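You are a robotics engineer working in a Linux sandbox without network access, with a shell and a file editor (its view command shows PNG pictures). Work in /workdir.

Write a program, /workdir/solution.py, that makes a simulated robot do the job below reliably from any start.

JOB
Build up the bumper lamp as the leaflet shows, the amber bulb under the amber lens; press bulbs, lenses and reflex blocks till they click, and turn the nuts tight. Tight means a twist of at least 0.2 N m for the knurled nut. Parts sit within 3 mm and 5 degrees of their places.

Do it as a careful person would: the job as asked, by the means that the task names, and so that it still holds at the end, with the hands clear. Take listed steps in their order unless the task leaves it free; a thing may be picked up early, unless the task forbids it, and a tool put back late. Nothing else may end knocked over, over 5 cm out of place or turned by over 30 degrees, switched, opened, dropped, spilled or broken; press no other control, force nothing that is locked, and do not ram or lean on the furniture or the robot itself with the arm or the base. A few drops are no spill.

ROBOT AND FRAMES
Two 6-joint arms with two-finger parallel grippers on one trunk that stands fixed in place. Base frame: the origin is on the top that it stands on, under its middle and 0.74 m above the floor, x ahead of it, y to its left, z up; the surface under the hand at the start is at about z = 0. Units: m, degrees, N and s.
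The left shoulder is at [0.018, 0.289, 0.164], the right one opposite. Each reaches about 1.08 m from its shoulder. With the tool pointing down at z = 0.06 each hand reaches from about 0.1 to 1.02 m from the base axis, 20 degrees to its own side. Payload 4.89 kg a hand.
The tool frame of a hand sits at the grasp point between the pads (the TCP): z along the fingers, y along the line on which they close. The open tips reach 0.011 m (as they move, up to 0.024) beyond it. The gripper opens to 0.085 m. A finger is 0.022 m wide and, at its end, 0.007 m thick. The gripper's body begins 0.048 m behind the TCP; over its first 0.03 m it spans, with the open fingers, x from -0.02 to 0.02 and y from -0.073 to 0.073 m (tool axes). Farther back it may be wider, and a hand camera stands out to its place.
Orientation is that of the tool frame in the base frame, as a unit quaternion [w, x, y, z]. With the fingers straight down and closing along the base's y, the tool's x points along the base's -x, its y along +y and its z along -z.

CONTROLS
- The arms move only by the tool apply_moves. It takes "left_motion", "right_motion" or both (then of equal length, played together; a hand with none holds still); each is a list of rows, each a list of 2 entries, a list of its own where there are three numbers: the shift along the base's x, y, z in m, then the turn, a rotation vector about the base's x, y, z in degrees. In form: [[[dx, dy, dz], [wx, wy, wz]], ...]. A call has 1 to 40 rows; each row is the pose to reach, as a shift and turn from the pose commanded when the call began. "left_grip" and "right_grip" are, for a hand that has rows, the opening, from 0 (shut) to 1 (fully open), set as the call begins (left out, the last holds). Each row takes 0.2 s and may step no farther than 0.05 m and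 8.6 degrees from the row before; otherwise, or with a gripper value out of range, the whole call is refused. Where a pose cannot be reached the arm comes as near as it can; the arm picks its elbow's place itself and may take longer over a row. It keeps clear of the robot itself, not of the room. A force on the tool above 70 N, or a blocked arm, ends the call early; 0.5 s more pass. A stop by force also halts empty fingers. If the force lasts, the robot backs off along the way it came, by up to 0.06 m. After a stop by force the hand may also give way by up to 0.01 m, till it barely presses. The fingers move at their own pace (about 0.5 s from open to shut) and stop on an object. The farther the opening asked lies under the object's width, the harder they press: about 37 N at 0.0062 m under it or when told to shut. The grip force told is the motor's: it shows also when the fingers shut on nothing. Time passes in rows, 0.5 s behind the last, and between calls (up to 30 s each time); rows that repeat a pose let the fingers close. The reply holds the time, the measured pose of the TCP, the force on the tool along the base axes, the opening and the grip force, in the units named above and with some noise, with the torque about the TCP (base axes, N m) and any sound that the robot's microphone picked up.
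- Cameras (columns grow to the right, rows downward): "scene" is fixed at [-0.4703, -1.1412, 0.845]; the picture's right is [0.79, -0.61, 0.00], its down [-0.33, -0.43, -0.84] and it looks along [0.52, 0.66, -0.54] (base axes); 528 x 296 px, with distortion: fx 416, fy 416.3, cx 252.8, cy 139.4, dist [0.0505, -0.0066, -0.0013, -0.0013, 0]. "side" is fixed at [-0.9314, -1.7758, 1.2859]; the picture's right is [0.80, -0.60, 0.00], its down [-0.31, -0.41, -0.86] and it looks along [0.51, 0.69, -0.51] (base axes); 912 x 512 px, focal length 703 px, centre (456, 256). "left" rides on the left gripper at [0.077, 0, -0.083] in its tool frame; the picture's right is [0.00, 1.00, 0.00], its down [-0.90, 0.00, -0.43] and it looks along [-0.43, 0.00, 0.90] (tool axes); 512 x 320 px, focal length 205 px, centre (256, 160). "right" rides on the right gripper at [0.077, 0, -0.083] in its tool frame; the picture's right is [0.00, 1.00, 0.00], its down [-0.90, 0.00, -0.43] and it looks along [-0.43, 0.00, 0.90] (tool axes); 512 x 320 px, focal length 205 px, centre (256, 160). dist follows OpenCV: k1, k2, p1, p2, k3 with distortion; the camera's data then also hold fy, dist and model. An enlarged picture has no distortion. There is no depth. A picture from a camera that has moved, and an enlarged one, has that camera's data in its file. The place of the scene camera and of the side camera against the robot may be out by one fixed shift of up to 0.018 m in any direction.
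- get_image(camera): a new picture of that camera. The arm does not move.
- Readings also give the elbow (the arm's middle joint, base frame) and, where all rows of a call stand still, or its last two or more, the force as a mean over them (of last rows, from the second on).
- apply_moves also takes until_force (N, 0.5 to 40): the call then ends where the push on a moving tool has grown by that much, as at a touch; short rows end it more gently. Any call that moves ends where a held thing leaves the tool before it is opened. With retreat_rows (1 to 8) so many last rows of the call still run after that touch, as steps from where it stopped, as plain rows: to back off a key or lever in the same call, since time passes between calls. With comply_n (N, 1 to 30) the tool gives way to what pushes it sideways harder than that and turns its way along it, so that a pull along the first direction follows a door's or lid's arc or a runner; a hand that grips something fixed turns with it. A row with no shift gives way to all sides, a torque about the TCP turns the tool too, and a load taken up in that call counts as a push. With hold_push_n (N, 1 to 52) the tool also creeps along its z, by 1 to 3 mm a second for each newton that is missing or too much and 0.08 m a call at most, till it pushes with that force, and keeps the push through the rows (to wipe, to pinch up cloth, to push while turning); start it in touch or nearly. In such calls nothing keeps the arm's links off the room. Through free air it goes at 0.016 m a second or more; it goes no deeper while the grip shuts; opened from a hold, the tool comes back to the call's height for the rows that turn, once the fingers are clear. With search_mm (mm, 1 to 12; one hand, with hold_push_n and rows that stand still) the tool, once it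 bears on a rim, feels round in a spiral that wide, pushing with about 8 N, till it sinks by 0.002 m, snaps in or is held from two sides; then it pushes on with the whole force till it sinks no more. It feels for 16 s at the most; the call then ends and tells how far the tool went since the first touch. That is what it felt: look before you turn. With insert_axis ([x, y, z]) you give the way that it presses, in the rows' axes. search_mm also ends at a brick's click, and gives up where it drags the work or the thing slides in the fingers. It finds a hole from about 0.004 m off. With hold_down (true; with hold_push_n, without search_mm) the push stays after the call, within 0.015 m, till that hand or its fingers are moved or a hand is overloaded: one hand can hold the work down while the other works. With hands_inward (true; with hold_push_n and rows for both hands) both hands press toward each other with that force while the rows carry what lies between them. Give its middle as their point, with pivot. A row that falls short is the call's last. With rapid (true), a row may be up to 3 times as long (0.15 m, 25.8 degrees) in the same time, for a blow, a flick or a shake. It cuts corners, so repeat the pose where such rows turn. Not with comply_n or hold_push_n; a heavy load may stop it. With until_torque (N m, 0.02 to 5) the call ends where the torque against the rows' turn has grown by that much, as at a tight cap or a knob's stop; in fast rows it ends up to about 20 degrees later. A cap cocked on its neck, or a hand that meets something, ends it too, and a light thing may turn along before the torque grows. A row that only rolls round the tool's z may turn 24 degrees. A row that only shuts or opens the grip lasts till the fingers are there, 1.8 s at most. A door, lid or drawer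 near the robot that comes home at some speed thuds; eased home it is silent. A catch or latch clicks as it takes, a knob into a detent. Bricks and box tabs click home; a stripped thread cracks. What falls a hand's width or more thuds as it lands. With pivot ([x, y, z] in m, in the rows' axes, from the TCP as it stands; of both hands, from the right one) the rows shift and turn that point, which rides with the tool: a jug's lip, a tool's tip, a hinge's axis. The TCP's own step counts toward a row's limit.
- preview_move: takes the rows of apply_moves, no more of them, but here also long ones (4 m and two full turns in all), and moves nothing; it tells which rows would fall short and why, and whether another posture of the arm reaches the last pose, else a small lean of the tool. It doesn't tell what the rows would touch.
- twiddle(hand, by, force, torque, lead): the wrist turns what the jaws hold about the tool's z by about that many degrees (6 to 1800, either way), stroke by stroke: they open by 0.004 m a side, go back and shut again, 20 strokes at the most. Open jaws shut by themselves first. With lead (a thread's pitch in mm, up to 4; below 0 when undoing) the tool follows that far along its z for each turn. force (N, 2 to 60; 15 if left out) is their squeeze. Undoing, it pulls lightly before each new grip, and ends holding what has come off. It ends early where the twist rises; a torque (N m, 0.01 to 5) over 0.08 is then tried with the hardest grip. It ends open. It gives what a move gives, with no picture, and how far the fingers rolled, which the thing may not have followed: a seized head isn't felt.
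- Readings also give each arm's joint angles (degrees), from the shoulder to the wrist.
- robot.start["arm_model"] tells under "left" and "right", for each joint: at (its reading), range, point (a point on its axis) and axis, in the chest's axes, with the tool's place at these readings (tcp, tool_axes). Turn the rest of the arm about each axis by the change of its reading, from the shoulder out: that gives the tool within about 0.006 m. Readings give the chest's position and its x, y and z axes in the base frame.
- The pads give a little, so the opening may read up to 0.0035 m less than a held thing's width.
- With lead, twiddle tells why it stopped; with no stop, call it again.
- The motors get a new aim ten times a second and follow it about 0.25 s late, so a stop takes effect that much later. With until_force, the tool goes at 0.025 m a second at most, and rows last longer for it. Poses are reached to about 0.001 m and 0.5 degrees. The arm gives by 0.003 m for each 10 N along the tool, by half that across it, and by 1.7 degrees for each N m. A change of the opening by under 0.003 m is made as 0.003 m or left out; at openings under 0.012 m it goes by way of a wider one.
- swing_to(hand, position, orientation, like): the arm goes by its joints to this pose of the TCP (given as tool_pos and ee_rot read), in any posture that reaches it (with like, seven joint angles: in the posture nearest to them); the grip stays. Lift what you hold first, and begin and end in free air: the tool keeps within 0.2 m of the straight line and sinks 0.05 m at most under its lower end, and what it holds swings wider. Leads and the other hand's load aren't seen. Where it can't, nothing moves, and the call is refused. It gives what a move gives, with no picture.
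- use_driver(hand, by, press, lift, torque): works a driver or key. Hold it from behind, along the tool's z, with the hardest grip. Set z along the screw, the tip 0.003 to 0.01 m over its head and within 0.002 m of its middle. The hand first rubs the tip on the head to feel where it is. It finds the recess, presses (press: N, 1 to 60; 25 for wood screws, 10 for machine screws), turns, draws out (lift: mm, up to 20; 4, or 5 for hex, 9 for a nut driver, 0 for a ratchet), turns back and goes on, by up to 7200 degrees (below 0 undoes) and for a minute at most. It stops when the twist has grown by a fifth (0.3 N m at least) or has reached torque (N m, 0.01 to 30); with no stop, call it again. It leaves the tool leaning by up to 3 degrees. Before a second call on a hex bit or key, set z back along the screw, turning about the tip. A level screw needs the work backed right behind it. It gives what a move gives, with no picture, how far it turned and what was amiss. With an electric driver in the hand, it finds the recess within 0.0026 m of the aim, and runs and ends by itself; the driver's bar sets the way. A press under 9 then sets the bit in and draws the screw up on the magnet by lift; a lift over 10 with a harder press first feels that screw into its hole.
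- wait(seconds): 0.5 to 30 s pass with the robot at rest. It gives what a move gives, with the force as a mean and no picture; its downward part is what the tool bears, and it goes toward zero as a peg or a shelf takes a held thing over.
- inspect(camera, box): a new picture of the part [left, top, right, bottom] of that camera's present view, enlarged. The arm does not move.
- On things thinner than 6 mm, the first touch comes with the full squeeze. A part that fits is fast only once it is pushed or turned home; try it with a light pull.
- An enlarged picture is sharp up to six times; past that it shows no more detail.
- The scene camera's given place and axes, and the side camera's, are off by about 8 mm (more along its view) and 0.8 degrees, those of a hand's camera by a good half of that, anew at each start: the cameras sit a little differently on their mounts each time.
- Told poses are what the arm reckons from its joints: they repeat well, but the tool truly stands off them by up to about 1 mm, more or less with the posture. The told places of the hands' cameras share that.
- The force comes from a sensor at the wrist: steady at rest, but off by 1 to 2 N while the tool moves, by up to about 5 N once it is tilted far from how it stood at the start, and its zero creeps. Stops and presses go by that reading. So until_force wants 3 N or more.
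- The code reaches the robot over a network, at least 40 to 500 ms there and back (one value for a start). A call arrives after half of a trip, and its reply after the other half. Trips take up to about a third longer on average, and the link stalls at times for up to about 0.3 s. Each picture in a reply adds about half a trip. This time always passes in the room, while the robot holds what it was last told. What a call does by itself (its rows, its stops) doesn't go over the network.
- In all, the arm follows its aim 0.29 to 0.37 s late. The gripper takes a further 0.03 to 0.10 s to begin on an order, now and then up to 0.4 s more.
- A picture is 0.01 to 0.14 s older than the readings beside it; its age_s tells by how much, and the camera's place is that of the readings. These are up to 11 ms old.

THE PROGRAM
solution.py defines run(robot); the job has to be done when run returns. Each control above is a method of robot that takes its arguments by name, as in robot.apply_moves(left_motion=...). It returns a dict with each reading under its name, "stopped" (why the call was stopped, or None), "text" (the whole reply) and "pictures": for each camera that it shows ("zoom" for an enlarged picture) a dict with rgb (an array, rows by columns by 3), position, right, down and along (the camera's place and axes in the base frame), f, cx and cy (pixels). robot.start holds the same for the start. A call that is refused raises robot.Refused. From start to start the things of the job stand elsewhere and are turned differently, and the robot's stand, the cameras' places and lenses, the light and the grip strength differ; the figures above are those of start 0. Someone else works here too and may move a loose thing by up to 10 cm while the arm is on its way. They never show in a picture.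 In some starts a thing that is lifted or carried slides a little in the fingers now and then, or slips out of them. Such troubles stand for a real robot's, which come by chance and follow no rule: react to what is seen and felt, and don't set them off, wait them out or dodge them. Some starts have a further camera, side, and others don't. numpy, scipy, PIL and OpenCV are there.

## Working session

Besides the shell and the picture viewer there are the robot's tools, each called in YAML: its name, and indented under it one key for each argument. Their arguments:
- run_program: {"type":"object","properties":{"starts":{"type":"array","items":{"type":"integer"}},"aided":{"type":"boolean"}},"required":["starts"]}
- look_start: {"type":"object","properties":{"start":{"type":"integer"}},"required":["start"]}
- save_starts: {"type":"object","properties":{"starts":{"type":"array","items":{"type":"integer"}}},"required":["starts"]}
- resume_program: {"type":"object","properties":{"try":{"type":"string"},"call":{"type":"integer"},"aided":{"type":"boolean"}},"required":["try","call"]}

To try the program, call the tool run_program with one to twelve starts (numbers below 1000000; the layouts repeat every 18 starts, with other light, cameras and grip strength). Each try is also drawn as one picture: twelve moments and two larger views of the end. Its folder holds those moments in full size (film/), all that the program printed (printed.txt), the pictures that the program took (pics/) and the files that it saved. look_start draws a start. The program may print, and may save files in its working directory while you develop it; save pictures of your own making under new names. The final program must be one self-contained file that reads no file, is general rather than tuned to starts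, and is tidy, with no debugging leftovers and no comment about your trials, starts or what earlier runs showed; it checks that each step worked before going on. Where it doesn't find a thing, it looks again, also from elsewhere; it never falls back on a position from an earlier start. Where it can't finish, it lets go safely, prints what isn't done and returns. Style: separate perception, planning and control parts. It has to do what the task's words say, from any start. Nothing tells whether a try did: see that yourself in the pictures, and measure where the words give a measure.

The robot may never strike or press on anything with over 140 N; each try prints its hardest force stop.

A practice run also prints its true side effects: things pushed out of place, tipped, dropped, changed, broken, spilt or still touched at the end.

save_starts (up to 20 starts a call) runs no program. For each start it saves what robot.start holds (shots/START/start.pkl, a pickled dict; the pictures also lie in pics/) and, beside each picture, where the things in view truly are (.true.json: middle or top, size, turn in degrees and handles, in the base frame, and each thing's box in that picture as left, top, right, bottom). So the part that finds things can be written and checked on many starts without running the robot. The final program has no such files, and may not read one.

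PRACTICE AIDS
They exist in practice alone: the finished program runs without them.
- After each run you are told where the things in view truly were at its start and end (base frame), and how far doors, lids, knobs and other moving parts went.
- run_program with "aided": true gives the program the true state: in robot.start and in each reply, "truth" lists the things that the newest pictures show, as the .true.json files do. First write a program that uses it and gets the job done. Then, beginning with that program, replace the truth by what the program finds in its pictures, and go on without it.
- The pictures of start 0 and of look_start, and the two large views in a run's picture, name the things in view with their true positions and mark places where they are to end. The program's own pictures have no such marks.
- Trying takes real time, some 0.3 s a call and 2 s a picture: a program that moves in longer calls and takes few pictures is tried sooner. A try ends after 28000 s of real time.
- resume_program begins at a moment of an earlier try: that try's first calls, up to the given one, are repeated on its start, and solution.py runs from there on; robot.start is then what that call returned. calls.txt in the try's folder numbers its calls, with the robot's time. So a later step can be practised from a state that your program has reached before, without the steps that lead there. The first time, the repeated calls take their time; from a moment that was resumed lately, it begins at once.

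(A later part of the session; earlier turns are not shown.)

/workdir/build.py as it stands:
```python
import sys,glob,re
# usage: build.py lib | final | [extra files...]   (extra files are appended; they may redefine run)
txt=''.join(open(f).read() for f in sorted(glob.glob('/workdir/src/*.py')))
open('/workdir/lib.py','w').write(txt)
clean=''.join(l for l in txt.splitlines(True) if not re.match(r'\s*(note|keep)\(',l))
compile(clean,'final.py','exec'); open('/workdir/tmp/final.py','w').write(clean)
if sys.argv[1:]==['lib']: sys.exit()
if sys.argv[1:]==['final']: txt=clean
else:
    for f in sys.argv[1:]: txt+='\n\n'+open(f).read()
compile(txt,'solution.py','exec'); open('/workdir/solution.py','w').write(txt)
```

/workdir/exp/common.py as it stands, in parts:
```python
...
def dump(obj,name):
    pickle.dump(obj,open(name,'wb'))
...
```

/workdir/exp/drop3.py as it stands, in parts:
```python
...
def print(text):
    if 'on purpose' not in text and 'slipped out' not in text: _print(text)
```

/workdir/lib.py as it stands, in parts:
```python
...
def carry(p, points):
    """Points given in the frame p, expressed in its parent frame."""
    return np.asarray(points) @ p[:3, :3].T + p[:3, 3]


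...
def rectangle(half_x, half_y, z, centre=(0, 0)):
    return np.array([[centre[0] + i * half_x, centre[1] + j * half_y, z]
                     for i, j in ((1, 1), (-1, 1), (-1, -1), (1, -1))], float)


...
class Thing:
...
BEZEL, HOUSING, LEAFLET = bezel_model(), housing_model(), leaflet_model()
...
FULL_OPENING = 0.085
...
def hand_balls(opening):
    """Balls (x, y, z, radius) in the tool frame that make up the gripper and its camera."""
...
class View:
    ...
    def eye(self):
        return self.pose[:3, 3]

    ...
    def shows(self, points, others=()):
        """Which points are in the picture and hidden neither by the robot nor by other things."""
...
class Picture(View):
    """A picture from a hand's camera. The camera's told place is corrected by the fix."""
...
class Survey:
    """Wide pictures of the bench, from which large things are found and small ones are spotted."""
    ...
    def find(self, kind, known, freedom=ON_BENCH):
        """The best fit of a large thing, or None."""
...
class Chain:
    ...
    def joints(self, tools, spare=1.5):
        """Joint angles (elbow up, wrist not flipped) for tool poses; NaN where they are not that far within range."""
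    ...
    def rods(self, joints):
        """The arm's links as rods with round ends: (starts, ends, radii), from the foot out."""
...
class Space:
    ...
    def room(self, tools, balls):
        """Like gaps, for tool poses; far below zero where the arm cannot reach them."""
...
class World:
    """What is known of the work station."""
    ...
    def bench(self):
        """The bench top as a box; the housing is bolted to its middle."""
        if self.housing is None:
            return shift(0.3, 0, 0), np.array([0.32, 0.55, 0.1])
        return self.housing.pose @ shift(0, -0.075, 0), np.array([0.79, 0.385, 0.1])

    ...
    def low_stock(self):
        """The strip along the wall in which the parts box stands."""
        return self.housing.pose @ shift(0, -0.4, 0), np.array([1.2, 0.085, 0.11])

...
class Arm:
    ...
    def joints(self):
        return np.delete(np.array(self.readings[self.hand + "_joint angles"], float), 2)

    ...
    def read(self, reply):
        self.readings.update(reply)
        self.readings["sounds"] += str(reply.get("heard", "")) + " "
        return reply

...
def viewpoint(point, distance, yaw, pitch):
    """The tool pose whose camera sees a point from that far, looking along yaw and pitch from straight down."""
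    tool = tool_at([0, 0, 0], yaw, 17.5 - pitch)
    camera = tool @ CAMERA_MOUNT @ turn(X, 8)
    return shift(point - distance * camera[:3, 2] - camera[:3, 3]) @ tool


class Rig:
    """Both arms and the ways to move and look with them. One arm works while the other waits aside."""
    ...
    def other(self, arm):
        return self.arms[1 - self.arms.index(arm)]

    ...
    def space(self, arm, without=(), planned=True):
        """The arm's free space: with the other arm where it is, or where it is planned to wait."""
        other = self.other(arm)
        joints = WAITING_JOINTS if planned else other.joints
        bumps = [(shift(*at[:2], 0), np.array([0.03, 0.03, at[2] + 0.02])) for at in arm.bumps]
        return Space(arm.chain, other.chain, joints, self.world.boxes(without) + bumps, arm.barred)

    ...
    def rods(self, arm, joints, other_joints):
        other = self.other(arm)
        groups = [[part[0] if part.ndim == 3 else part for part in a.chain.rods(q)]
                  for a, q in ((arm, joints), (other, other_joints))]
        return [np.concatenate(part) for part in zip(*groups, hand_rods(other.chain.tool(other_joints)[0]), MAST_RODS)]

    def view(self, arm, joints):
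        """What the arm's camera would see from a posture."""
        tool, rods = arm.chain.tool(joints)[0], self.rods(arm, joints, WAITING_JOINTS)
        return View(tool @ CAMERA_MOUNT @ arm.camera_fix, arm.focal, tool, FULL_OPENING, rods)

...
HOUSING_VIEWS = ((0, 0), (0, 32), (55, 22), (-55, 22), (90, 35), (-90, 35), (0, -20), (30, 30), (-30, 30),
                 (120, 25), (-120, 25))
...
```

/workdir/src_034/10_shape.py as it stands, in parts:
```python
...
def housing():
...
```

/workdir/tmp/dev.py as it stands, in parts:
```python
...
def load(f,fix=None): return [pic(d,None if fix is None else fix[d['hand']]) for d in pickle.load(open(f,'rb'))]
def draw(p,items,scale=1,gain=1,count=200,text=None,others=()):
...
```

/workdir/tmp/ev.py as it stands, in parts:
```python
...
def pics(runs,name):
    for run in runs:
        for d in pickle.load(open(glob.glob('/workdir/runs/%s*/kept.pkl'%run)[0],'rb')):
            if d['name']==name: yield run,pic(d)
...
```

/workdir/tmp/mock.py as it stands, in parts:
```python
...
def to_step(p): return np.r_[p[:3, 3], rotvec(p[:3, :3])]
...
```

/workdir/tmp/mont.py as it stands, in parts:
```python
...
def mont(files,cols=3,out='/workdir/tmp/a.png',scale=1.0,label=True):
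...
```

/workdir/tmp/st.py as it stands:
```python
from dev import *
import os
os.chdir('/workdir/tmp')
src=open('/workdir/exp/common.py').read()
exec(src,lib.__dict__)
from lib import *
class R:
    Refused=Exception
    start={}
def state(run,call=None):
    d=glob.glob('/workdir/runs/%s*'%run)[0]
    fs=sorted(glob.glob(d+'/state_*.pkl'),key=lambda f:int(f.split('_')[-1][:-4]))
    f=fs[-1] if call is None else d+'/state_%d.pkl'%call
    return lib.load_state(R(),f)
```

```bash
cd /workdir; cat tmp/mock.py | head -80; sed -n 1,12p runs/048_start713/replies.txt | cut -c1-900; cat runs/048_start713/pics/034_zoom.json; ls shots | tr '\n' ' '
```

```text
"""Dry runs of planning and control with made-up perception. usage: mock.py libfile first last"""
import sys,pickle,time,traceback,importlib.util,os
os.environ['OMP_NUM_THREADS']=os.environ['OPENBLAS_NUM_THREADS']='1'
spec=importlib.util.spec_from_file_location('lib',sys.argv[1]); lib=importlib.util.module_from_spec(spec); sys.modules['lib']=lib; spec.loader.exec_module(lib)
from lib import *
def to_step(p): return np.r_[p[:3, 3], rotvec(p[:3, :3])]
lib.to_step=to_step; Arm.force=0
cv2.setNumThreads(1)
L=pickle.load(open('/workdir/tmp/layouts.pkl','rb'))
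K={k.name:k for k in list(KIT)+[BEZEL,HOUSING,LEAFLET]+list(PROPS)}
LOG=[]; EVENTS=[]
def fmt(x):
    if isinstance(x,np.ndarray):
        if x.shape==(4,4): x=to_step(x)
        if x.shape==(6,): x=x*[1e3,1e3,1e3,1,1,1]
        return '['+' '.join('%.4g'%v for v in x.ravel().round(4))+']'
    if isinstance(x,(tuple,list)): return '('+' '.join(map(fmt,x))+')'
    return '%.4g'%x if isinstance(x,float) else str(x)
def note(*a): LOG.append('#%d '%S.calls+' '.join(map(fmt,a)))
def event(*a): note('EVENT',*a); EVENTS.append(fmt(a))
lib.note=note; lib.keep=lambda *a,**k:None; lib.print=lambda *a:note('PRINT',*a)
def noisy(p,s=0.0005,a=0.4): return nudge(p,np.r_[rng.normal(0,s,2),rng.normal(0,s/2),rng.normal(0,a/3,2),rng.normal(0,a)])
def pen(t,others):
    sk=t.skin(); return min([1]+[box_distance(sk,b).min() for o in others for b in o.boxes()]+[min(box_distance(o.skin(),b).min() for b in t.boxes()) for o in others if o.kind in KIT])
class Sim:
    class Refused(Exception): pass
    def __init__(self,seed):
        s=L[sorted(L)[seed%len(L)]]; self.calls=0; self.time=0
        self.things=[Thing(K[t['kind']],t['pose'].copy()) for t in s['things']]; self.H=self.things[0].pose
        for t in self.things:
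            if t.kind in LENSES.values() and rng.random()<.5: t.pose=t.pose@turn(Y,180)
        self.chain={h:Chain(s['start']['arm_model'][h],s['start']['chest position']) for h in HANDS}
        self.cmd={'left':tool_at([.548,.121,.294]+rng.normal(0,.02,3)),'right':tool_at([.594,-.541,.365]+rng.normal(0,.02,3))}
        self.tool=dict(self.cmd); self.q={h:self.chain[h].joints(self.cmd[h],0)[0] for h in HANDS}
        self.open={h:.085 for h in HANDS}; self.held={h:None for h in HANDS}; self.clicked=set(); self.turns={}
        self.slip=rng.choice([0,0.015,0.03]); self.move_at=rng.integers(60,400) if rng.random()<.6 else -1
        for t in self.things:
            if t.kind in KIT and t.kind is not BEZEL and rng.random()<.15: self.displace(t)
        self.start={**self.reply(),**s['start']}
        for h in HANDS: self.start['pictures'][h]['rgb']=np.full((4,4,3),255 if os.environ.get('BLIND')==h else 100)
    def free(self,t,gap=0.001):
        c=t.at; return (pen(t,[o for o in self.things if o is not t and np.linalg.norm(o.at-c)<.4])>gap and box_distance(c,(self.H@shift(0,-.075,0),np.array([.75,.35,.2])))<0
            and c[0]<self.H[0,3]+.32 and min(np.linalg.norm(c[:2]-k.base[:2]) for k in self.chain.values())>.115 and np.linalg.norm(c[:2])>.09)
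    def displace(self,t):
        old=t.pose
        for _ in range(30):
            t.pose=nudge(old,np.r_[rng.uniform(-.07,.07,2),0,0,0,rng.uniform(-30,30)])
            if self.free(t,.015): return True
        t.pose=old
    def land(self,t):
        if t.kind is BEZEL: rests=[shift(0,0,t.kind.half[2])@turn(Z,np.degrees(np.arctan2(t.pose[1,0],t.pose[0,0])))]
        else: rests=t.kind.rests+[r@turn(X,180) for r in t.kind.rests if t.kind not in BULBS]
        at=t.at*[1,1,0]
        for k in range(3000):
            t.pose=shift(at+np.r_[rng.normal(0,.02+k*.0005,2),0])@turn(Z,rng.uniform(-1,1)*(20 if t.kind is BEZEL else 180))@rests[rng.integers(len(rests))]
            if self.free(t): return
    def reply(self,**more):
        r=dict(stopped=None,text='',**{}); r.update(more)
        for h in HANDS:
            x,y,z,w=Rotation.from_matrix(self.tool[h][:3,:3]).as_quat()
            r.update({h+'_ee_rot':[w,x,y,z],h+'_tool_pos':self.tool[h][:3,3].round(4),h+'_joint angles':np.insert(self.q[h],2,0).round(1),h+'_opening':self.open[h],h+'_force':[0,0,0],h+'_finger_force':39 if self.held[h] else 0})
        return r
    def home(self,t):
        loc=carry(inverse(self.H),t.at)
        xs=BAYS if t.kind is REFLECTOR or t.kind in BULBS or t.kind in LENSES.values() else END_BAYS if t.kind is BLOCK else STUDS if t.kind is NUT else (0,)
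        for x in xs:
            if np.hypot(loc[0]-x*MM,loc[1])<.003 and (abs(t.pose[2,2]) if t.kind is NUT else t.pose[2,2])>.99: return min(Seat(t.kind,x).poses(self.H),key=lambda p:gap_between(p,t.pose)[1])
    def grip(self,h,o):
        if self.held[h]:
            t,_,w=self.held[h]
            if o>w:
                self.held[h]=None; home=self.home(t)
                if home is not None and t.at[2]-home[2,3]<.009: t.pose=home; t.fitted=True
                elif t.skin()[:,2].min()<.004: t.pose=shift(t.at*[1,1,0])@laid_flat(t.kind,t.pose)
                else: event('let go in the air',t.kind.name,t.pose); self.land(t)
            else: return
        elif o<self.open[h]:
            for t in self.things:
                if t.kind not in KIT or t.fitted or np.linalg.norm(t.at-self.tool[h][:3,3])>.2: continue
                tip=fingertip(min(self.open[h],.05)); g=np.stack(np.meshgrid(np.linspace(-.011,.011,7),np.arange(-self.open[h]/2,self.open[h]/2,.0005),np.linspace(tip-.03,tip-.001,9)),-1).reshape(-1,3)
#1 apply_moves {'left_motion': 1}
   time_s: 1.2 | left_tool_pos: [0.5609, 0.0096, 0.3496] | left_ee_rot: [0.0, 0.0, 1.0, 0.0] | left_force: [-0.2, 0.0, -0.4] | left_ft_torque: [0.0, -0.03, 0.0] | left_opening: 0.0852 | left_finger_force: 0.0 | left_joint angles: [27.4, 19.6, 0.0, 66.4, 86.0, 90.0, 27.4] | left_elbow: [0.183, 0.3481, 0.564] | right_tool_pos: [0.2563, -0.9321, 0.2713] | right_ee_rot: [0.0, 0.001, 1.0, 0.0] | right_force: [0.4, 0.0, -0.1] | right_ft_torque: [0.0, 0.06, 0.0] | right_opening: 0.0852 | right_finger_force: 0.1 | right_joint angles: [-83.2, 6.3, 0.0, 94.4, 100.7, 90.0, -83.1] | right_elbow: [0.0719, -0.465, 0.5859] | left joints allow a turn about the tool's z of: [200.0, -140.0] | chest position: [0.0001, -0.0001, 0.1643] | chest axes: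 [[1.0, 0.0, 0.0], [0.0, 1.0, 0.0], [0.0, 0.0, 1.0]]
#2 apply_moves {'right_motion': 2}
   time_s: 2.7 | left_tool_pos: [0.5609, 0.0096, 0.3496] | left_ee_rot: [0.0, 0.0, 1.0, 0.0] | left_force: [-0.2, -0.2, -0.3] | left_ft_torque: [0.03, -0.03, 0.0] | left_opening: 0.0852 | left_finger_force: 0.1 | left_joint angles: [27.4, 19.6, 0.0, 66.4, 86.0, 90.0, 27.4] | left_elbow: [0.183, 0.3481, 0.564] | right_tool_pos: [0.2565, -0.9321, 0.3498] | right_ee_rot: [0.0, 0.0, 1.0, 0.0] | right_force: [-0.3, 0.3, -0.7] | right_ft_torque: [-0.02, -0.03, -0.01] | right_opening: 0.0852 | right_finger_force: 0.0 | right_joint angles: [-83.2, 5.4, 0.0, 83.9, 89.3, 90.0, -83.1] | right_elbow: [0.072, -0.4589, 0.587] | right joints allow a turn about the tool's z of: [250.0, -90.0] | chest position: [0.0001, -0.0001, 0.1643] | chest axes: [[1.0, 0.0, 0.0], [0.0, 1.0, 0.0], [0.0, 0.0, 1.0]]
#3 apply_moves {'right_motion': 21}
   time_s: 8.1 | left_tool_pos: [0.5609, 0.0095, 0.3497] | left_ee_rot: [0.0, 0.0, 1.0, 0.0] | left_force: [-0.4, 0.2, 0.0] | left_ft_torque: [-0.03, -0.06, 0.0] | left_opening: 0.0852 | left_finger_force: 0.1 | left_joint angles: [27.4, 19.6, 0.0, 66.4, 86.0, 90.0, 27.4] | left_elbow: [0.183, 0.3481, 0.564] | right_tool_pos: [-0.232, -0.7435, 0.2866] | right_ee_rot: [0.0, 0.966, 0.258, -0.001] | right_force: [0.1, -1.3, 0.6] | right_ft_torque: [0.18, 0.0, 0.02] | right_opening: 0.0852 | right_finger_force: 0.0 | right_joint angles: [-150.0, -10.0, 0.0, 107.9, 98.0, 90.0, 0.2] | right_elbow: [0.127, -0.3889, 0.5831] | right joints allow a turn about the tool's z of: [170.0, -170.0] | chest position: [0.0001, -0.0001, 0.1643] | chest axes: [[1.0, -0.0001, 0.0], [0.0001, 1.0, 0.0], [0.0, 0.0, 1.0]]
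#4 apply_moves {'left_motion': 6, 'left_grip': 1.0}
   time_s: 10.3 | left_tool_pos: [0.3597, 0.1397, 0.3403] | left_ee_rot: [-0.257, -0.002, 0.966, -0.001] | left_force: [-1.2, -1.0, -0.4] | left_ft_torque: [0.12, -0.13, -0.03] | left_opening: 0.0852 | left_finger_force: 0.1 | left_joint angles: [18.2, 0.9, 0.0, 87.8, 60.2, 80.9, 16.1] | left_elbow: [0.0639, 0.411, 0.5889] | right_tool_pos: [-0.2313, -0.743, 0.2865] | right_ee_rot: [-0.001, 0.966, 0.259, 0.0] | right_force: [0.9, -1.1, 0.8] | right_ft_torque: [0.16, 0.11, 0.02] | right_opening: 0.0852 | right_finger_force: 0.1 | right_joint angles: [-149.9, -10.1, 0.0, 108.0, 98.0, 90.1, 0.1] | right_elbow: [0.128, -0.3889, 0.5821] | left joints allow a turn about the tool's z of: [190.0, -160.0] | chest position: [0.0001, -0.0001, 0.1643] | chest axes: [[1.0, 0.0001, 0.0], [-0.0001, 1.0, 0.0], [0.0, 0.0, 1.0]]
#5 get_image {'camera': 'left'}
#6 apply_moves {'left_motion': 5, 'left_grip': 1.0}
   time_s: 12.9 | left_tool_pos: [0.4201, 0.1605, 0.3402] | left_ee_rot: [0.024, 0.001, 1.0, 0.001] | left_force: [0.0, 0.1, 0.1] | left_ft_torque: [-0.02, 0.01, 0.0] | left_opening: 0.0852 | left_finger_force: 0.0 | left_joint angles: [18.8, -10.6, 0.0, 101.3, 93.3, 91.0, 18.7] | left_elbow: [-0.017, 0.4389, 0.582] | right_tool_pos: [-0.2313, -0.743, 0.2865] | right_ee_rot: [-0.001, 0.966, 0.259, -0.001] | right_force: [0.8, -1.2, 0.8] | right_ft_torque: [0.16, 0.09, 0.02] | right_opening: 0.0852 | right_finger_force: 0.0 | right_joint angles: [-149.9, -10.1, 0.0, 108.0, 98.0, 90.1, 0.1] | right_elbow: [0.128, -0.3889, 0.5821] | left joints allow a turn about the tool's z of: [190.0, -150.0] | chest position: [0.0001, -0.0001, 0.1643] | chest axes: [[1.0, 0.0, 0.0], [0.0, 1.0, 0.0], [0.0, 0.0, 1.0]]
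#7 get_image {'camera': 'left'}
{"position": [0.1929, -0.0986, 0.2704], "right": [0.0, 1.0, -0.003], "down": [0.9905, 0.0004, 0.1371], "along": [0.1371, -0.0031, -0.9906], "f": 461.2, "cx": 253.8, "cy": 229.6, "age_s": 0.046}0 1 10 11 12 13 14 15 16 17 2 222 240 258 276 294 3 301 302 303 304 305 306 307 308 309 310 311 312 313 314 315 316 317 318 319 320 321 322 323 324 325 326 327 328 329 330 331 332 333 334 335 336 337 338 339 340 341 342 343 344 345 346 347 348 349 350 351 352 353 354 355 4 5 6 7 8 9 
```

save_starts:
  starts: [713]

```text
shots/713: start.pkl, pics/000_scene.true.json, pics/000_right.true.json, pics/000_left.true.json, pics/000_side.true.json
```

```bash
cd /workdir; cat src/45_space.py src/60_control.py
```

```text
FREE_GAP = 0.012


class Space:
    """Where one arm may go while the other stands still."""

    def __init__(self, chain, other_chain, other_joints, boxes, barred):
        self.chain, self.boxes, self.barred = chain, list(boxes), barred
        starts, ends, radii = other_chain.rods(other_joints)
        hand = hand_rods(other_chain.tool(other_joints)[0])
        self.rods = (np.r_[starts[0], hand[0], MAST_RODS[0]], np.r_[ends[0], hand[1], MAST_RODS[1]],
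                     np.r_[radii + 0.02, hand[2] + 0.03, MAST_RODS[2] + 0.008])

    def gaps(self, joints, balls):
        """For rows of joint angles: the least room to things, and the least room to the robot."""
        joints = np.atleast_2d(joints)
        tools = self.chain.tool(joints)
        hand = np.einsum("nij,bj->nbi", tools[:, :3, :3], balls[:, :3]) + tools[:, None, :3, 3]
        starts, ends, radii = self.chain.rods(joints)
        counts = (0, 0, 3, 8, 3, 8, 4, 3, 3)
        link = np.repeat(np.arange(len(counts)), counts)
        t = np.concatenate([np.linspace(0, 1, n) for n in counts])[:, None]
        points = np.concatenate([hand, starts[:, link] * (1 - t) + ends[:, link] * t], axis=1)
        size = np.r_[balls[:, 3], radii[link]]
        padded = size + np.r_[np.zeros(len(balls)), np.full(len(link), 0.012)]

        lowest = points[..., 2] - padded
        things = lowest.min(axis=1)
        for box in self.boxes:
            reach = np.abs(box[0][:3, :3]) @ box[1]
            near = lowest < box[0][2, 3] + reach[2] + 0.04
            for axis in (0, 1):
                near &= np.abs(points[..., axis] - box[0][axis, 3]) < reach[axis] + padded + 0.04
            rows, cols = np.nonzero(near)
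            np.minimum.at(things, rows, box_distance(points[rows, cols], box) - padded[cols])

        robot = (rod_distance(points, *self.rods).min(axis=2) - size).min(axis=1)
        far_end = np.r_[np.ones(len(balls), bool), link >= 7]
        own = rod_distance(points[:, far_end], starts[:, :4], ends[:, :4], radii[:4]).min(axis=2)
        fore = rod_distance(hand, starts[:, 5:6], ends[:, 5:6], radii[5:6])[..., 0] - balls[:, 3]
        own = np.minimum((own - size[far_end]).min(axis=1), fore.min(axis=1))
        return things, np.minimum(robot, own - 0.026)

    def room(self, tools, balls):
        """Like gaps, for tool poses; far below zero where the arm cannot reach them."""
        joints = self.chain.joints(tools, spare=4.0)
        fine = ~np.isnan(joints[:, 0])
        for posture in self.barred:
            fine &= ~np.all(np.abs(joints - posture) < [2, 2, 2, 2, 2, 50], axis=1)
        things, robot = np.full((2, len(joints)), -1.0)
        if fine.any():
            things[fine], robot[fine] = self.gaps(joints[fine], balls)
        return things, robot

    def route(self, start, goal, balls, trail):
        """Joint angles to pass on a free way from start to goal, or None. The arm came to the start by the trail."""
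        things, robot = self.gaps([start, goal], balls)
        need = np.minimum(FREE_GAP, things - 0.002), np.minimum(0.01, robot - 0.003)
        ends = self.chain.tool([start, goal])[:, :3, 3]

        def free(a, b):
            way = joint_line(a, b)
            for some in (way[3::6], way):
                away = np.linalg.norm(self.chain.tool(some)[:, None, :3, 3] - ends, axis=2)
                for gap, least, full in zip(self.gaps(some, balls), need, (FREE_GAP, 0.01)):
                    if np.any(gap < np.minimum(full, (least + 0.1 * away).min(axis=1))):
                        return False
            return True

        def above(joints, height):
            return self.chain.joints(raised(self.chain.tool(joints)[0], height))[0]

        if free(start, goal):
            return [start, goal]
        for up, down in sorted(itertools.product((0, 0.04, 0.09, 0.16), repeat=2), key=sum)[1:]:
            way = [start, above(start, up), above(goal, down), goal]
            if not np.isnan(way).any() and all(free(a, b) for a, b in zip(way, way[1:])):
                return way
        ways_back = [[start]]
        for joints in trail[:-12:-1]:
            if self.gaps(joint_line(ways_back[-1][-1], joints), balls)[0].min() < min(0.003, need[0][0]):
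                break
            ways_back.append(ways_back[-1] + [joints])
        return self._searched_route([ways_back, [[goal]]], free)

    def _searched_route(self, trees, free):
        """Grows a tree of free moves from each end until the two meet."""
        chance, waists = np.random.default_rng(0), [tree[0][0][0] for tree in trees]
        low = np.maximum(self.chain.low + 5, [min(waists) - 25, -35, 50, 30, 45, -170])
        high = np.minimum(self.chain.high - 5, [max(waists) + 25, 45, 145, 150, 135, 170])

        def nearest(tree, joints):
            return min(tree, key=lambda way: np.sum(np.abs(way[-1] - joints) * [3, 3, 3, 1, 1, 0.3]))

        for k in range(900):
            way = nearest(trees[k % 2], sample := chance.uniform(low, high))
            joints = way[-1] + (sample - way[-1]) * chance.uniform(0.3, 1, 6) * chance.uniform(0.2, 1)
            if self.chain.tool(joints)[0, 2, 2] > -0.4 or not free(way[-1], joints):
                continue
            trees[k % 2].append(way + [joints])
            rest = nearest(trees[1 - k % 2], joints)
            if free(joints, rest[-1]):
                way = way + [joints] + rest[::-1]
                return shortened(way if k % 2 == 0 else way[::-1], free)
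        return None


def joint_line(a, b):
    """Joint angles in small steps from a to b."""
    return np.linspace(a, b, int(np.max(np.abs(b - a) / [1.2, 1.2, 1.5, 3, 3, 5])) + 4)


def shortened(way, free):
    out, here = [way[0]], 0
    while here < len(way) - 1:
        here = next(k for k in range(len(way) - 1, here, -1) if k == here + 1 or free(way[here], way[k]))
        out.append(way[here])
    return out


# ======================================================================================
# Control: moving the arms
# ======================================================================================

ROW_STRIDE, ROW_SWING, ROWS_PER_CALL = 0.045, 8.0, 40
WAITING_JOINTS = np.array([-150.0, -10, 108, 98, 90, 0])


class Arm:
    """One arm with its gripper and camera."""

    def __init__(self, robot, hand, readings):
        self.robot, self.hand, self.readings = robot, hand, readings
        self.chain = Chain(robot.start["arm_model"][hand], robot.start["chest position"])
        self.aim = self.tool
        self.housing = None  # the housing's pose as this arm's camera sees it
        self.trail, self.barred = [], []  # the postures that it came by, and those to which no way was found
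        self.bumps = []  # where the tool stood when the arm met something unforeseen
        self.camera_fix, self.focal = np.eye(4), robot.start["pictures"][hand]["f"]
        self.sees = not is_blank(robot.start["pictures"][hand]["rgb"])  # a blind arm only fetches for the other
        self.side = self.chain.mirror[1]
        self.waiting_pose = self.chain.tool(WAITING_JOINTS)[0]

    def mirrored(self, x, y, z, yaw, lean):
        """A pose given for the left arm, as this arm takes it."""
        return tool_at([x, self.side * y, z], self.side * yaw, lean)

    @property
    def tool(self):
        w, x, y, z = self.readings[self.hand + "_ee_rot"]
        return pose(Rotation.from_quat([x, y, z, w]).as_matrix(), self.readings[self.hand + "_tool_pos"])

    @property
    def joints(self):
        return np.delete(np.array(self.readings[self.hand + "_joint angles"], float), 2)

    @property
    def opening(self):
        return self.readings[self.hand + "_opening"]

    def bar(self, tool):
        """Keeps plans away from a tool pose."""
        self.barred.append(self.chain.joints(tool)[0])

    def grips(self, width):
        return -0.004 < self.opening - width < 0.003 and self.readings[self.hand + "_finger_force"] > 5

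    def read(self, reply):
        self.readings.update(reply)
        self.readings["sounds"] += str(reply.get("heard", "")) + " "
        return reply

    def rows(self, poses):
        steps = np.array([step_between(self.aim, p) for p in poses])
        for before, step in zip(steps[:, 3:], steps[1:, 3:]):  # a turn may go on past half a circle
            step[:] = min((step + whole * unit(step) for whole in (0, -360, 360)),
                          key=lambda same: np.linalg.norm(same - before))
        return [[step[:3].tolist(), step[3:].tolist()] for step in steps]

    def play(self, poses, grip=None, **options):
        """Runs one call through the poses. The aim is what the next call's rows start from."""
        if grip is not None:
            options[self.hand + "_grip"] = float(np.clip(grip / FULL_OPENING, 0, 1))
        try:
            reply = self.read(self.robot.apply_moves(**{self.hand + "_motion": self.rows(poses)}, **options))
        except self.robot.Refused as refusal:
            self.aim = self.tool
            raise Trouble(f"a move of the {self.hand} arm was refused: {refusal}") from None
        if "hold_push_n" in options or "the measured one" in str(reply["stopped"]):
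            self.aim = self.tool
        elif reply["stopped"]:
            way = [p for a, b in zip([self.aim] + poses, poses) for p in line_of_poses(a, b, 0.0002, 0.5)]
            self.aim = min(way, key=lambda p: np.dot(gap_between(p, self.tool), [1, 0.0005]))
        else:
            self.aim = poses[-1]
        return reply

    def follow(self, poses, grip=None):
        """Moves through free air. If it meets something there, it goes a little way back."""
        while poses:
            count = 1
            while count < min(len(poses), ROWS_PER_CALL) and gap_between(self.aim, poses[count])[1] < 160:
                count += 1
            way = [self.aim] + poses[:count]
            stopped = self.play(way[1:], grip)["stopped"]
            poses, grip = poses[count:], None
            if stopped and "held thing" in stopped:
                raise Trouble(f"the {self.hand} hand lost what it held")
            if stopped:
                self.bumps.append(self.tool[:3, 3])
                self.retrace(way)
                raise Trouble(f"the {self.hand} arm was {stopped}")
            lag = step_between(self.aim, self.tool)
            if np.linalg.norm(lag[:3]) > 0.006 or np.linalg.norm(lag[3:]) > 3:
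                self.aim = self.tool
                raise Trouble(f"the {self.hand} arm fell short by {np.linalg.norm(lag[:3]):.3f} m")
            self.aim = nudge(self.aim, 0.3 * lag)

    def retrace(self, way):
        """Goes back by a few of the poses along which the tool has come."""
        here = np.argmin([np.dot(gap_between(p, self.tool), [1, 0.005]) for p in way])
        back = [self.aim] + way[max(0, here - 4):max(1, here)][::-1]
        self.play([p for a, b in zip(back, back[1:]) for p in line_of_poses(a, b, ROW_STRIDE, ROW_SWING)])

    def go(self, target, grip=None, stride=ROW_STRIDE):
        self.follow(line_of_poses(self.aim, target, stride, ROW_SWING), grip)

    def aim_for(self, target):
        """The aim that takes the tool to the target, allowing for how it stands off its aim now."""
        return nudge(self.aim, step_between(self.tool, target))

    def feel(self, target, force, stride):
        """Moves straight to the target, but stops where the push has grown by force. Tells whether it touched."""
        poses = line_of_poses(self.aim, self.aim_for(target), stride, 2)
        return any(self.play(poses[k:k + ROWS_PER_CALL], until_force=force)["stopped"]
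                   for k in range(0, len(poses), ROWS_PER_CALL))

        self.play([self.aim], opening)

    def rise(self, height, grip=None):
        self.go(raised(self.aim, height), grip)

    def back_off(self, height):
        """Rises as well as it can, such as out of a push, under which the tool stood off its aim."""
        self.play(line_of_poses(self.aim, raised(self.aim, height), ROW_STRIDE, ROW_SWING))
        self.aim = self.tool

    def twiddle(self, **options):
        reply = self.read(self.robot.twiddle(hand=self.hand, **options))
        self.aim = self.tool
        return reply

    def along(self, way):
        """Tool poses, one a row, that take the arm through the listed joint angles."""
        fine = np.concatenate([np.linspace(a, b, int(np.max(np.abs(b - a)) / 0.5) + 2)[1:]
                               for a, b in zip(way, way[1:])])
        tools, ends = self.chain.tool(fine), {tuple(joints) for joints in way}
        poses, last, last_joints = [], self.aim, way[0]
        for k, tool in enumerate(tools[:-1]):
            far, angle = gap_between(last, tools[k + 1])
            if (far > ROW_STRIDE or angle > ROW_SWING or tuple(fine[k]) in ends
                    or np.max(np.abs(fine[k + 1] - last_joints)) > 10):
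                poses.append(tool)
                last, last_joints = tool, fine[k]
        return poses + [tools[-1]]

    def in_reach(self, poses, grip):
        """Asks the robot whether it can pass through the poses with the fingers at that opening."""
        if grip is not None and abs(grip - self.opening) > 0.004:
            self.set_grip(grip)
        picked = np.unique(np.linspace(0, len(poses) - 1, ROWS_PER_CALL).round().astype(int))
        rows = self.rows(poses)
        reply = self.robot.preview_move(**{self.hand + "_motion": [rows[k] for k in picked]})
        return "fall short" not in reply["text"]
```

```bash
cd /workdir; python3 build.py lib; cat > tmp/c713.py <<'E'
from st import *
import json
from PIL import Image
start=pickle.load(open('/workdir/shots/713/start.pkl','rb'))
class RR:
    Refused=Exception
RR.start=start
world=World(); rig=Rig(RR(),world)
ims=[];pics=[]
reps=open('/workdir/runs/048_start713/replies.txt').read().split('\n')
import re
def reading(call):
    for k,l in enumerate(reps):
        if l.startswith('#%d '%call):
            d={}
            for part in reps[k+1].split(' | '):
                a,_,b=part.strip().partition(': ')
                try: d[a]=eval(b)
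                except: pass
            return d
calls=[4,6,8,10,12,15,17,19,21,23]
fs=sorted(f for f in glob.glob('/workdir/runs/048_start713/pics/0*_left.png')+glob.glob('/workdir/runs/048_start713/pics/0*_right.png') if '000_' not in f)
for c,f in zip(calls,fs):
    rig.readings.update(reading(c)); arm=rig.arms['right' in f]
    d=json.load(open(f[:-3]+'json')); d['rgb']=np.array(Image.open(f).convert('RGB'))
    d.setdefault('f',arm.focal); d.setdefault('cx',256); d.setdefault('cy',160)
    pics.append(Picture(d,np.eye(4),arm.hand,arm.tool,arm.opening,rig.rods(arm,arm.joints,rig.other(arm).joints)))
s=Survey(pics,world.bench())
fits=[s.find(k,[]) for k in (HOUSING,LEAFLET)]
for f in fits: print(f.score,to_step(f.pose)*U)
for f in glob.glob('/workdir/shots/713/pics/*.true.json'):
    t=json.load(open(f)); t=t['things'] if isinstance(t,dict) else t
    for x in t:
        if 'leaf' in x['name'] or 'hous' in x['name']: print(x)
world.housing,leaf=Thing(HOUSING,fits[0].pose),Thing(LEAFLET,fits[1].pose)
world.things=[world.housing,leaf]; world.unexplored=world.unexplored[1:]+[world.low_stock()]
pts=carry(world.housing.pose,rectangle(.11,.045,.03))
for arm in rig.arms:
  for d in HOUSING_VIEWS:
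    tool=viewpoint(pts.mean(0),.24,*d)
    th,ro=rig.space(arm).room([tool],hand_balls(FULL_OPENING))
    j=arm.chain.joints(tool)[0]
    print(arm.hand,d,th*1000,ro*1000,np.nan if np.isnan(j[0]) else rig.view(arm,j).shows(pts,[leaf]).mean(), arm.focal)
mont([draw(p,[(HOUSING.shape,fits[0].pose),(LEAFLET.shape,fits[1].pose)]) for p in pics[:2]+pics[5:7]],2)
pickle.dump((fits[0].pose,fits[1].pose),open('/workdir/tmp/p713.pkl','wb'))
E
cd tmp; python3 c713.py
```

```text
0.4858173506846936 [193.25 -99.14   0.15  -0.02   0.01 -90.01]
0.7858685050071053 [ 541.29 -139.65   -1.47    0.19   -0.01  -95.95]
{'name': 'leaflet', 'centre': [0.541, -0.14, 0.133], 'size': [0.42, 0.193, 0.265], 'yaw': -96.0, 'tilt': 0, 'foot_top_z': [0.0, 0.265], 'box': [189, 40, 448, 220]}
{'name': 'leaflet', 'centre': [0.541, -0.14, 0.133], 'size': [0.42, 0.193, 0.265], 'yaw': -96.0, 'tilt': 0, 'foot_top_z': [0.0, 0.265], 'box': [172, 19, 295, 144]}
{'name': 'leaflet', 'centre': [0.541, -0.14, 0.133], 'size': [0.42, 0.193, 0.265], 'yaw': -96.0, 'tilt': 0, 'foot_top_z': [0.0, 0.265], 'box': [486, 228, 512, 262]}
{'name': 'leaflet', 'centre': [0.541, -0.14, 0.133], 'size': [0.42, 0.193, 0.265], 'yaw': -96.0, 'tilt': 0, 'foot_top_z': [0.0, 0.265], 'box': [0, 18, 313, 206]}
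left (0, 0) [3.55] [93.12] 1.0 205.4
left (0, 32) [-13.69] [46.57] 1.0 205.4
left (55, 22) [-9.61] [73.96] 1.0 205.4
left (-55, 22) [-7.96] [77.94] 1.0 205.4
left (90, 35) [-11.27] [70.38] 1.0 205.4
left (-90, 35) [-0.31] [83.54] 1.0 205.4
left (0, -20) [15.89] [103.58] 1.0 205.4
left (30, 30) [-13.23] [64.01] 1.0 205.4
left (-30, 30) [-11.37] [61.36] 1.0 205.4
left (120, 25) [-1000.] [-1000.] nan 205.4
left (-120, 25) [-3.46] [85.29] 1.0 205.4
right (0, 0) [28.3] [88.8] 1.0 205.4
right (0, 32) [-5.24] [64.04] 1.0 205.4
right (55, 22) [13.15] [79.5] 1.0 205.4
right (-55, 22) [5.3] [73.48] 1.0 205.4
right (90, 35) [-57.69] [82.76] 1.0 205.4
right (-90, 35) [-2.61] [67.1] 1.0 205.4
right (0, -20) [28.3] [94.6] 1.0 205.4
right (30, 30) [-2.4] [73.75] 1.0 205.4
right (-30, 30) [-5.33] [61.36] 1.0 205.4
right (120, 25) [17.53] [86.81] 1.0 205.4
right (-120, 25) [8.88] [76.54] 1.0 205.4
```

```bash
cd /workdir/tmp; cat >> c713.py <<'E'
print()
for arm in rig.arms:
  for d in HOUSING_VIEWS:
    tool=viewpoint(pts.mean(0),.24,*d); sp=rig.space(arm); boxes=sp.boxes; out=[]
    for b in boxes:
        sp.boxes=[b]; out.append(sp.room([tool],hand_balls(FULL_OPENING))[0][0]*1000)
    print(arm.hand,d,tool[:3,3],np.round(out))
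for b in boxes: print(to_step(b[0]),b[1])
E
python3 c713.py | tail -34; grep -n "def hand_balls" -A28 ../src/*.py | cut -d- -f3- | head -60
```

```text
left (55, 22) [ 0.19 -0.1   0.18] [ 88.  25.  28. -10.  88.  88.  88.  88.  88.  88.  88.  88.  88.  88.]
left (-55, 22) [ 0.19 -0.09  0.18] [88. 28. 28. -8. 88. 88. 88. 88. 88. 88. 88. 88. 88. 88.]
left (90, 35) [ 0.19 -0.14  0.17] [ 88.  22.  28. -11.  88.  88.  88.  88.  88.  88.  88.  88.  88.  88.]
left (-90, 35) [ 0.19 -0.06  0.17] [88. 40. 28. -0. 88. 88. 88. 88. 88. 88. 88. 88. 88. 88.]
left (0, -20) [ 0.29 -0.1   0.14] [88. 88. 28. 16. 88. 88. 88. 88. 88. 88. 88. 88. 88. 88.]
left (30, 30) [ 0.17 -0.11  0.17] [ 88.  19.  28. -13.  88.  88.  88.  88.  88.  88.  88.  88.  88.  88.]
left (-30, 30) [ 0.17 -0.09  0.17] [ 88.  22.  28. -11.  88.  88.  88.  88.  88.  88.  88.  88.  88.  88.]
left (120, 25) [ 0.2  -0.11  0.17] [-1000. -1000. -1000. -1000. -1000. -1000. -1000. -1000. -1000. -1000. -1000. -1000. -1000. -1000.]
left (-120, 25) [ 0.2  -0.09  0.17] [88. 35. 28. -3. 88. 88. 88. 88. 88. 88. 88. 88. 88. 88.]
right (0, 0) [ 0.24 -0.1   0.17] [88. 88. 28. 34. 88. 88. 88. 88. 88. 88. 88. 88. 88. 88.]
right (0, 32) [ 0.16 -0.1   0.17] [32. 33. 28. -5. 88. 88. 88. 88. 88. 88. 88. 88. 88. 88.]
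right (55, 22) [ 0.19 -0.1   0.18] [19. 88. 28. 13. 88. 88. 88. 88. 88. 88. 88. 88. 88. 88.]
right (-55, 22) [ 0.19 -0.09  0.18] [88. 88. 28.  5. 88. 88. 88. 88. 88. 88. 88. 88. 88. 88.]
right (90, 35) [ 0.19 -0.14  0.17] [-58.  58.  28.  51.  88.  88.  88.  88.  88.  88.  88.  88.  88.  88.]
right (-90, 35) [ 0.19 -0.06  0.17] [88. 37. 28. -3. 88. 88. 88. 88. 88. 88. 88. 88. 88. 88.]
right (0, -20) [ 0.29 -0.1   0.14] [88. 88. 28. 51. 88. 88. 88. 88. 88. 88. 88. 88. 88. 88.]
right (30, 30) [ 0.17 -0.11  0.17] [-2. 50. 28.  5. 88. 88. 88. 88. 88. 88. 88. 88. 88. 88.]
right (-30, 30) [ 0.17 -0.09  0.17] [88. 33. 28. -5. 88. 88. 88. 88. 88. 88. 88. 88. 88. 88.]
right (120, 25) [ 0.2  -0.11  0.17] [18. 88. 28. 26. 88. 88. 88. 88. 88. 88. 88. 88. 88. 88.]
right (-120, 25) [ 0.2  -0.09  0.17] [88. 88. 28.  9. 88. 88. 88. 88. 88. 88. 88. 88. 88. 88.]
[ -0.37  -0.1    0.    -0.02   0.01 -90.01] [1.2  0.1  0.62]
[ -0.27  -0.1    0.    -0.02   0.01 -90.01] [1.2  0.08 0.21]
[0.3 0.  0.  0.  0.  0. ] [0.5  1.2  0.06]
[ -0.21  -0.1    0.    -0.02   0.01 -90.01] [1.2  0.09 0.11]
[  0.2   -0.1    0.01  -0.02   0.01 -90.01] [0.19 0.05 0.01]
[  0.19  -0.1    0.02  -0.02   0.01 -90.01] [0.17 0.03 0.02]
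[  0.19  -0.1    0.01  -0.02   0.01 -90.01] [0.19 0.02 0.01]
[  0.19  -0.04   0.03  -0.02   0.01 -90.01] [0.01 0.01 0.01]
[  0.19  -0.1    0.03  -0.02   0.01 -90.01] [0.01 0.01 0.01]
[  0.19  -0.16   0.03  -0.02   0.01 -90.01] [0.01 0.01 0.01]
[  0.19   0.05   0.04  -0.02   0.01 -90.01] [0.   0.   0.01]
[  0.19  -0.25   0.04  -0.02   0.01 -90.01] [0.   0.   0.01]
[  0.55  -0.14   0.12 -22.45  25.12 -93.5 ] [0.21 0.03 0.15]
[  0.62  -0.15   0.13   0.19  -0.01 -95.95] [0.21 0.03 0.13]
../src/15_hand.py:20:def hand_balls(opening):
    """Balls (x, y, z, radius) in the tool frame that make up the gripper and its camera."""
    tip, half = fingertip(opening), opening / 2
    balls = []
    for side in (-1, 1):
        for x, back in itertools.product((-0.0075, 0, 0.0075), np.linspace(0.0035, 0.036, 6)):
            balls.append([x, side * (half + 0.0037), tip - back, 0.0037])
        knuckle = np.array([half + 0.008, tip - 0.044])
        corner = np.array([half + 0.026, tip - 0.050])
        driver = np.array([0.063, -0.068 - 0.24 * opening])
        for a, b, x in ((knuckle, np.array([0.013, -0.077]), 0.012), (corner, driver, 0.007)):
            for t, s in itertools.product(np.linspace(0, 1, 4), (-1, 1)):
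                y, z = a + t * (b - a)
                balls.append([s * x, side * y, z, 0.0085])
    balls += [[0, y, z, 0.021] for y in (-0.02, 0, 0.02) for z in (-0.069, -0.09)]
    balls += [[0, 0, z, 0.04] for z in (-0.12, -0.145)]
    balls += [[0.084, 0, -0.1, 0.021], [0.06, 0, -0.113, 0.012]]
    balls += [[-0.044, y, z, 0.017] for y in (-0.008, 0.008) for z in (-0.096, -0.112)]
    return np.array(balls)


@functools.cache
def finger_solids(opening):
    """The gripper as convex pieces in the tool frame, for an opening in millimetres."""
    tip, half, hand = fingertip(opening * MM) / MM, opening / 2, Shape()
    for side in (-1, 1):
        hand.solid(corners([11, 3.8, 20], [0, side * (half + 3.8), tip - 20]))
        hand.solid(np.r_[corners([19.5, 9, 7], [0, side * (half + 6), tip - 46]),
                         corners([14, 8, 8], [0, side * (half + 26), tip - 50]),
```

View /workdir/tmp/a.png

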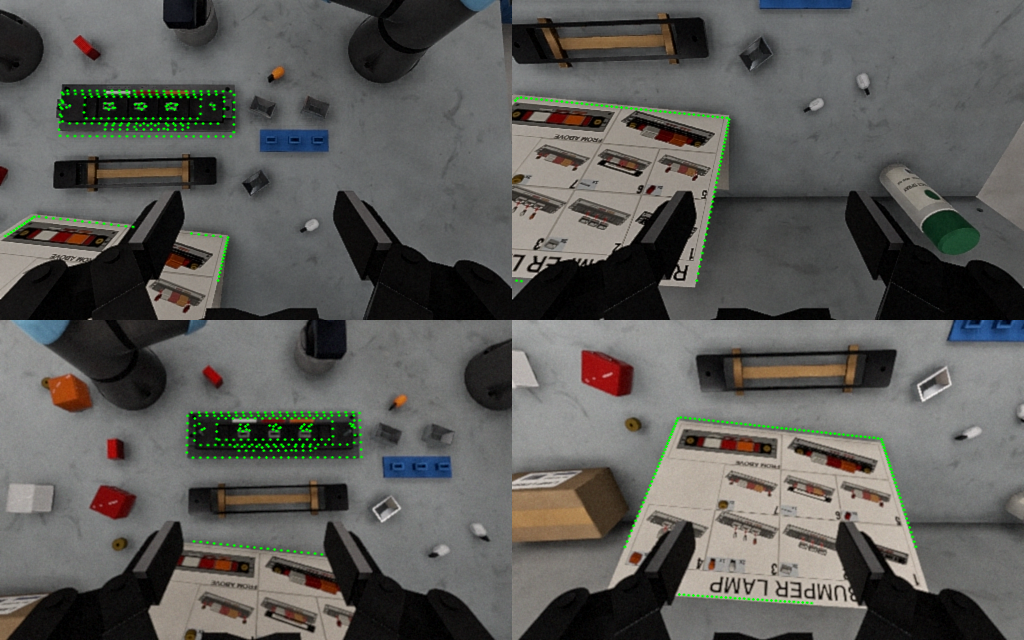

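```bash
cd /workdir; grep -n "HOUSING =" -B32 -A14 src/10_shape.py | cut -d- -f2- | cut -c1-150; cd tmp; python3 - <<'E'
import pickle,numpy as np
L=pickle.load(open('layouts.pkl','rb'))
for k in sorted(L):
    p=L[k]['things'][0]['pose']; print(k,p[:3,3].round(3),np.degrees(np.arctan2(p[1,0],p[0,0])).round(1))
E
```

```text
0 [ 0.25  -0.149  0.   ] 90.1
1 [0.25  0.149 0.001] 89.9
2 [0.249 0.251 0.   ] 90.2
3 [ 0.25  0.25 -0.  ] 90.3
4 [ 0.251  0.15  -0.   ] 90.0
5 [ 0.25  -0.099  0.   ] 89.9
6 [ 0.25  0.15 -0.  ] 89.8
7 [ 0.25  -0.051  0.   ] 90.0
8 [ 0.199 -0.101 -0.   ] 90.0
9 [ 0.248 -0.249 -0.   ] 90.0
10 [ 0.25  -0.151 -0.001] 89.7
11 [ 0.201 -0.1   -0.   ] 89.8
12 [ 0.251  0.049 -0.   ] 89.9
14 [ 0.249 -0.05   0.   ] 90.0
15 [ 0.249 -0.25   0.   ] 90.1
16 [0.25 0.05 0.  ] 90.1
17 [ 0.249 -0.1   -0.   ] 90.0
```

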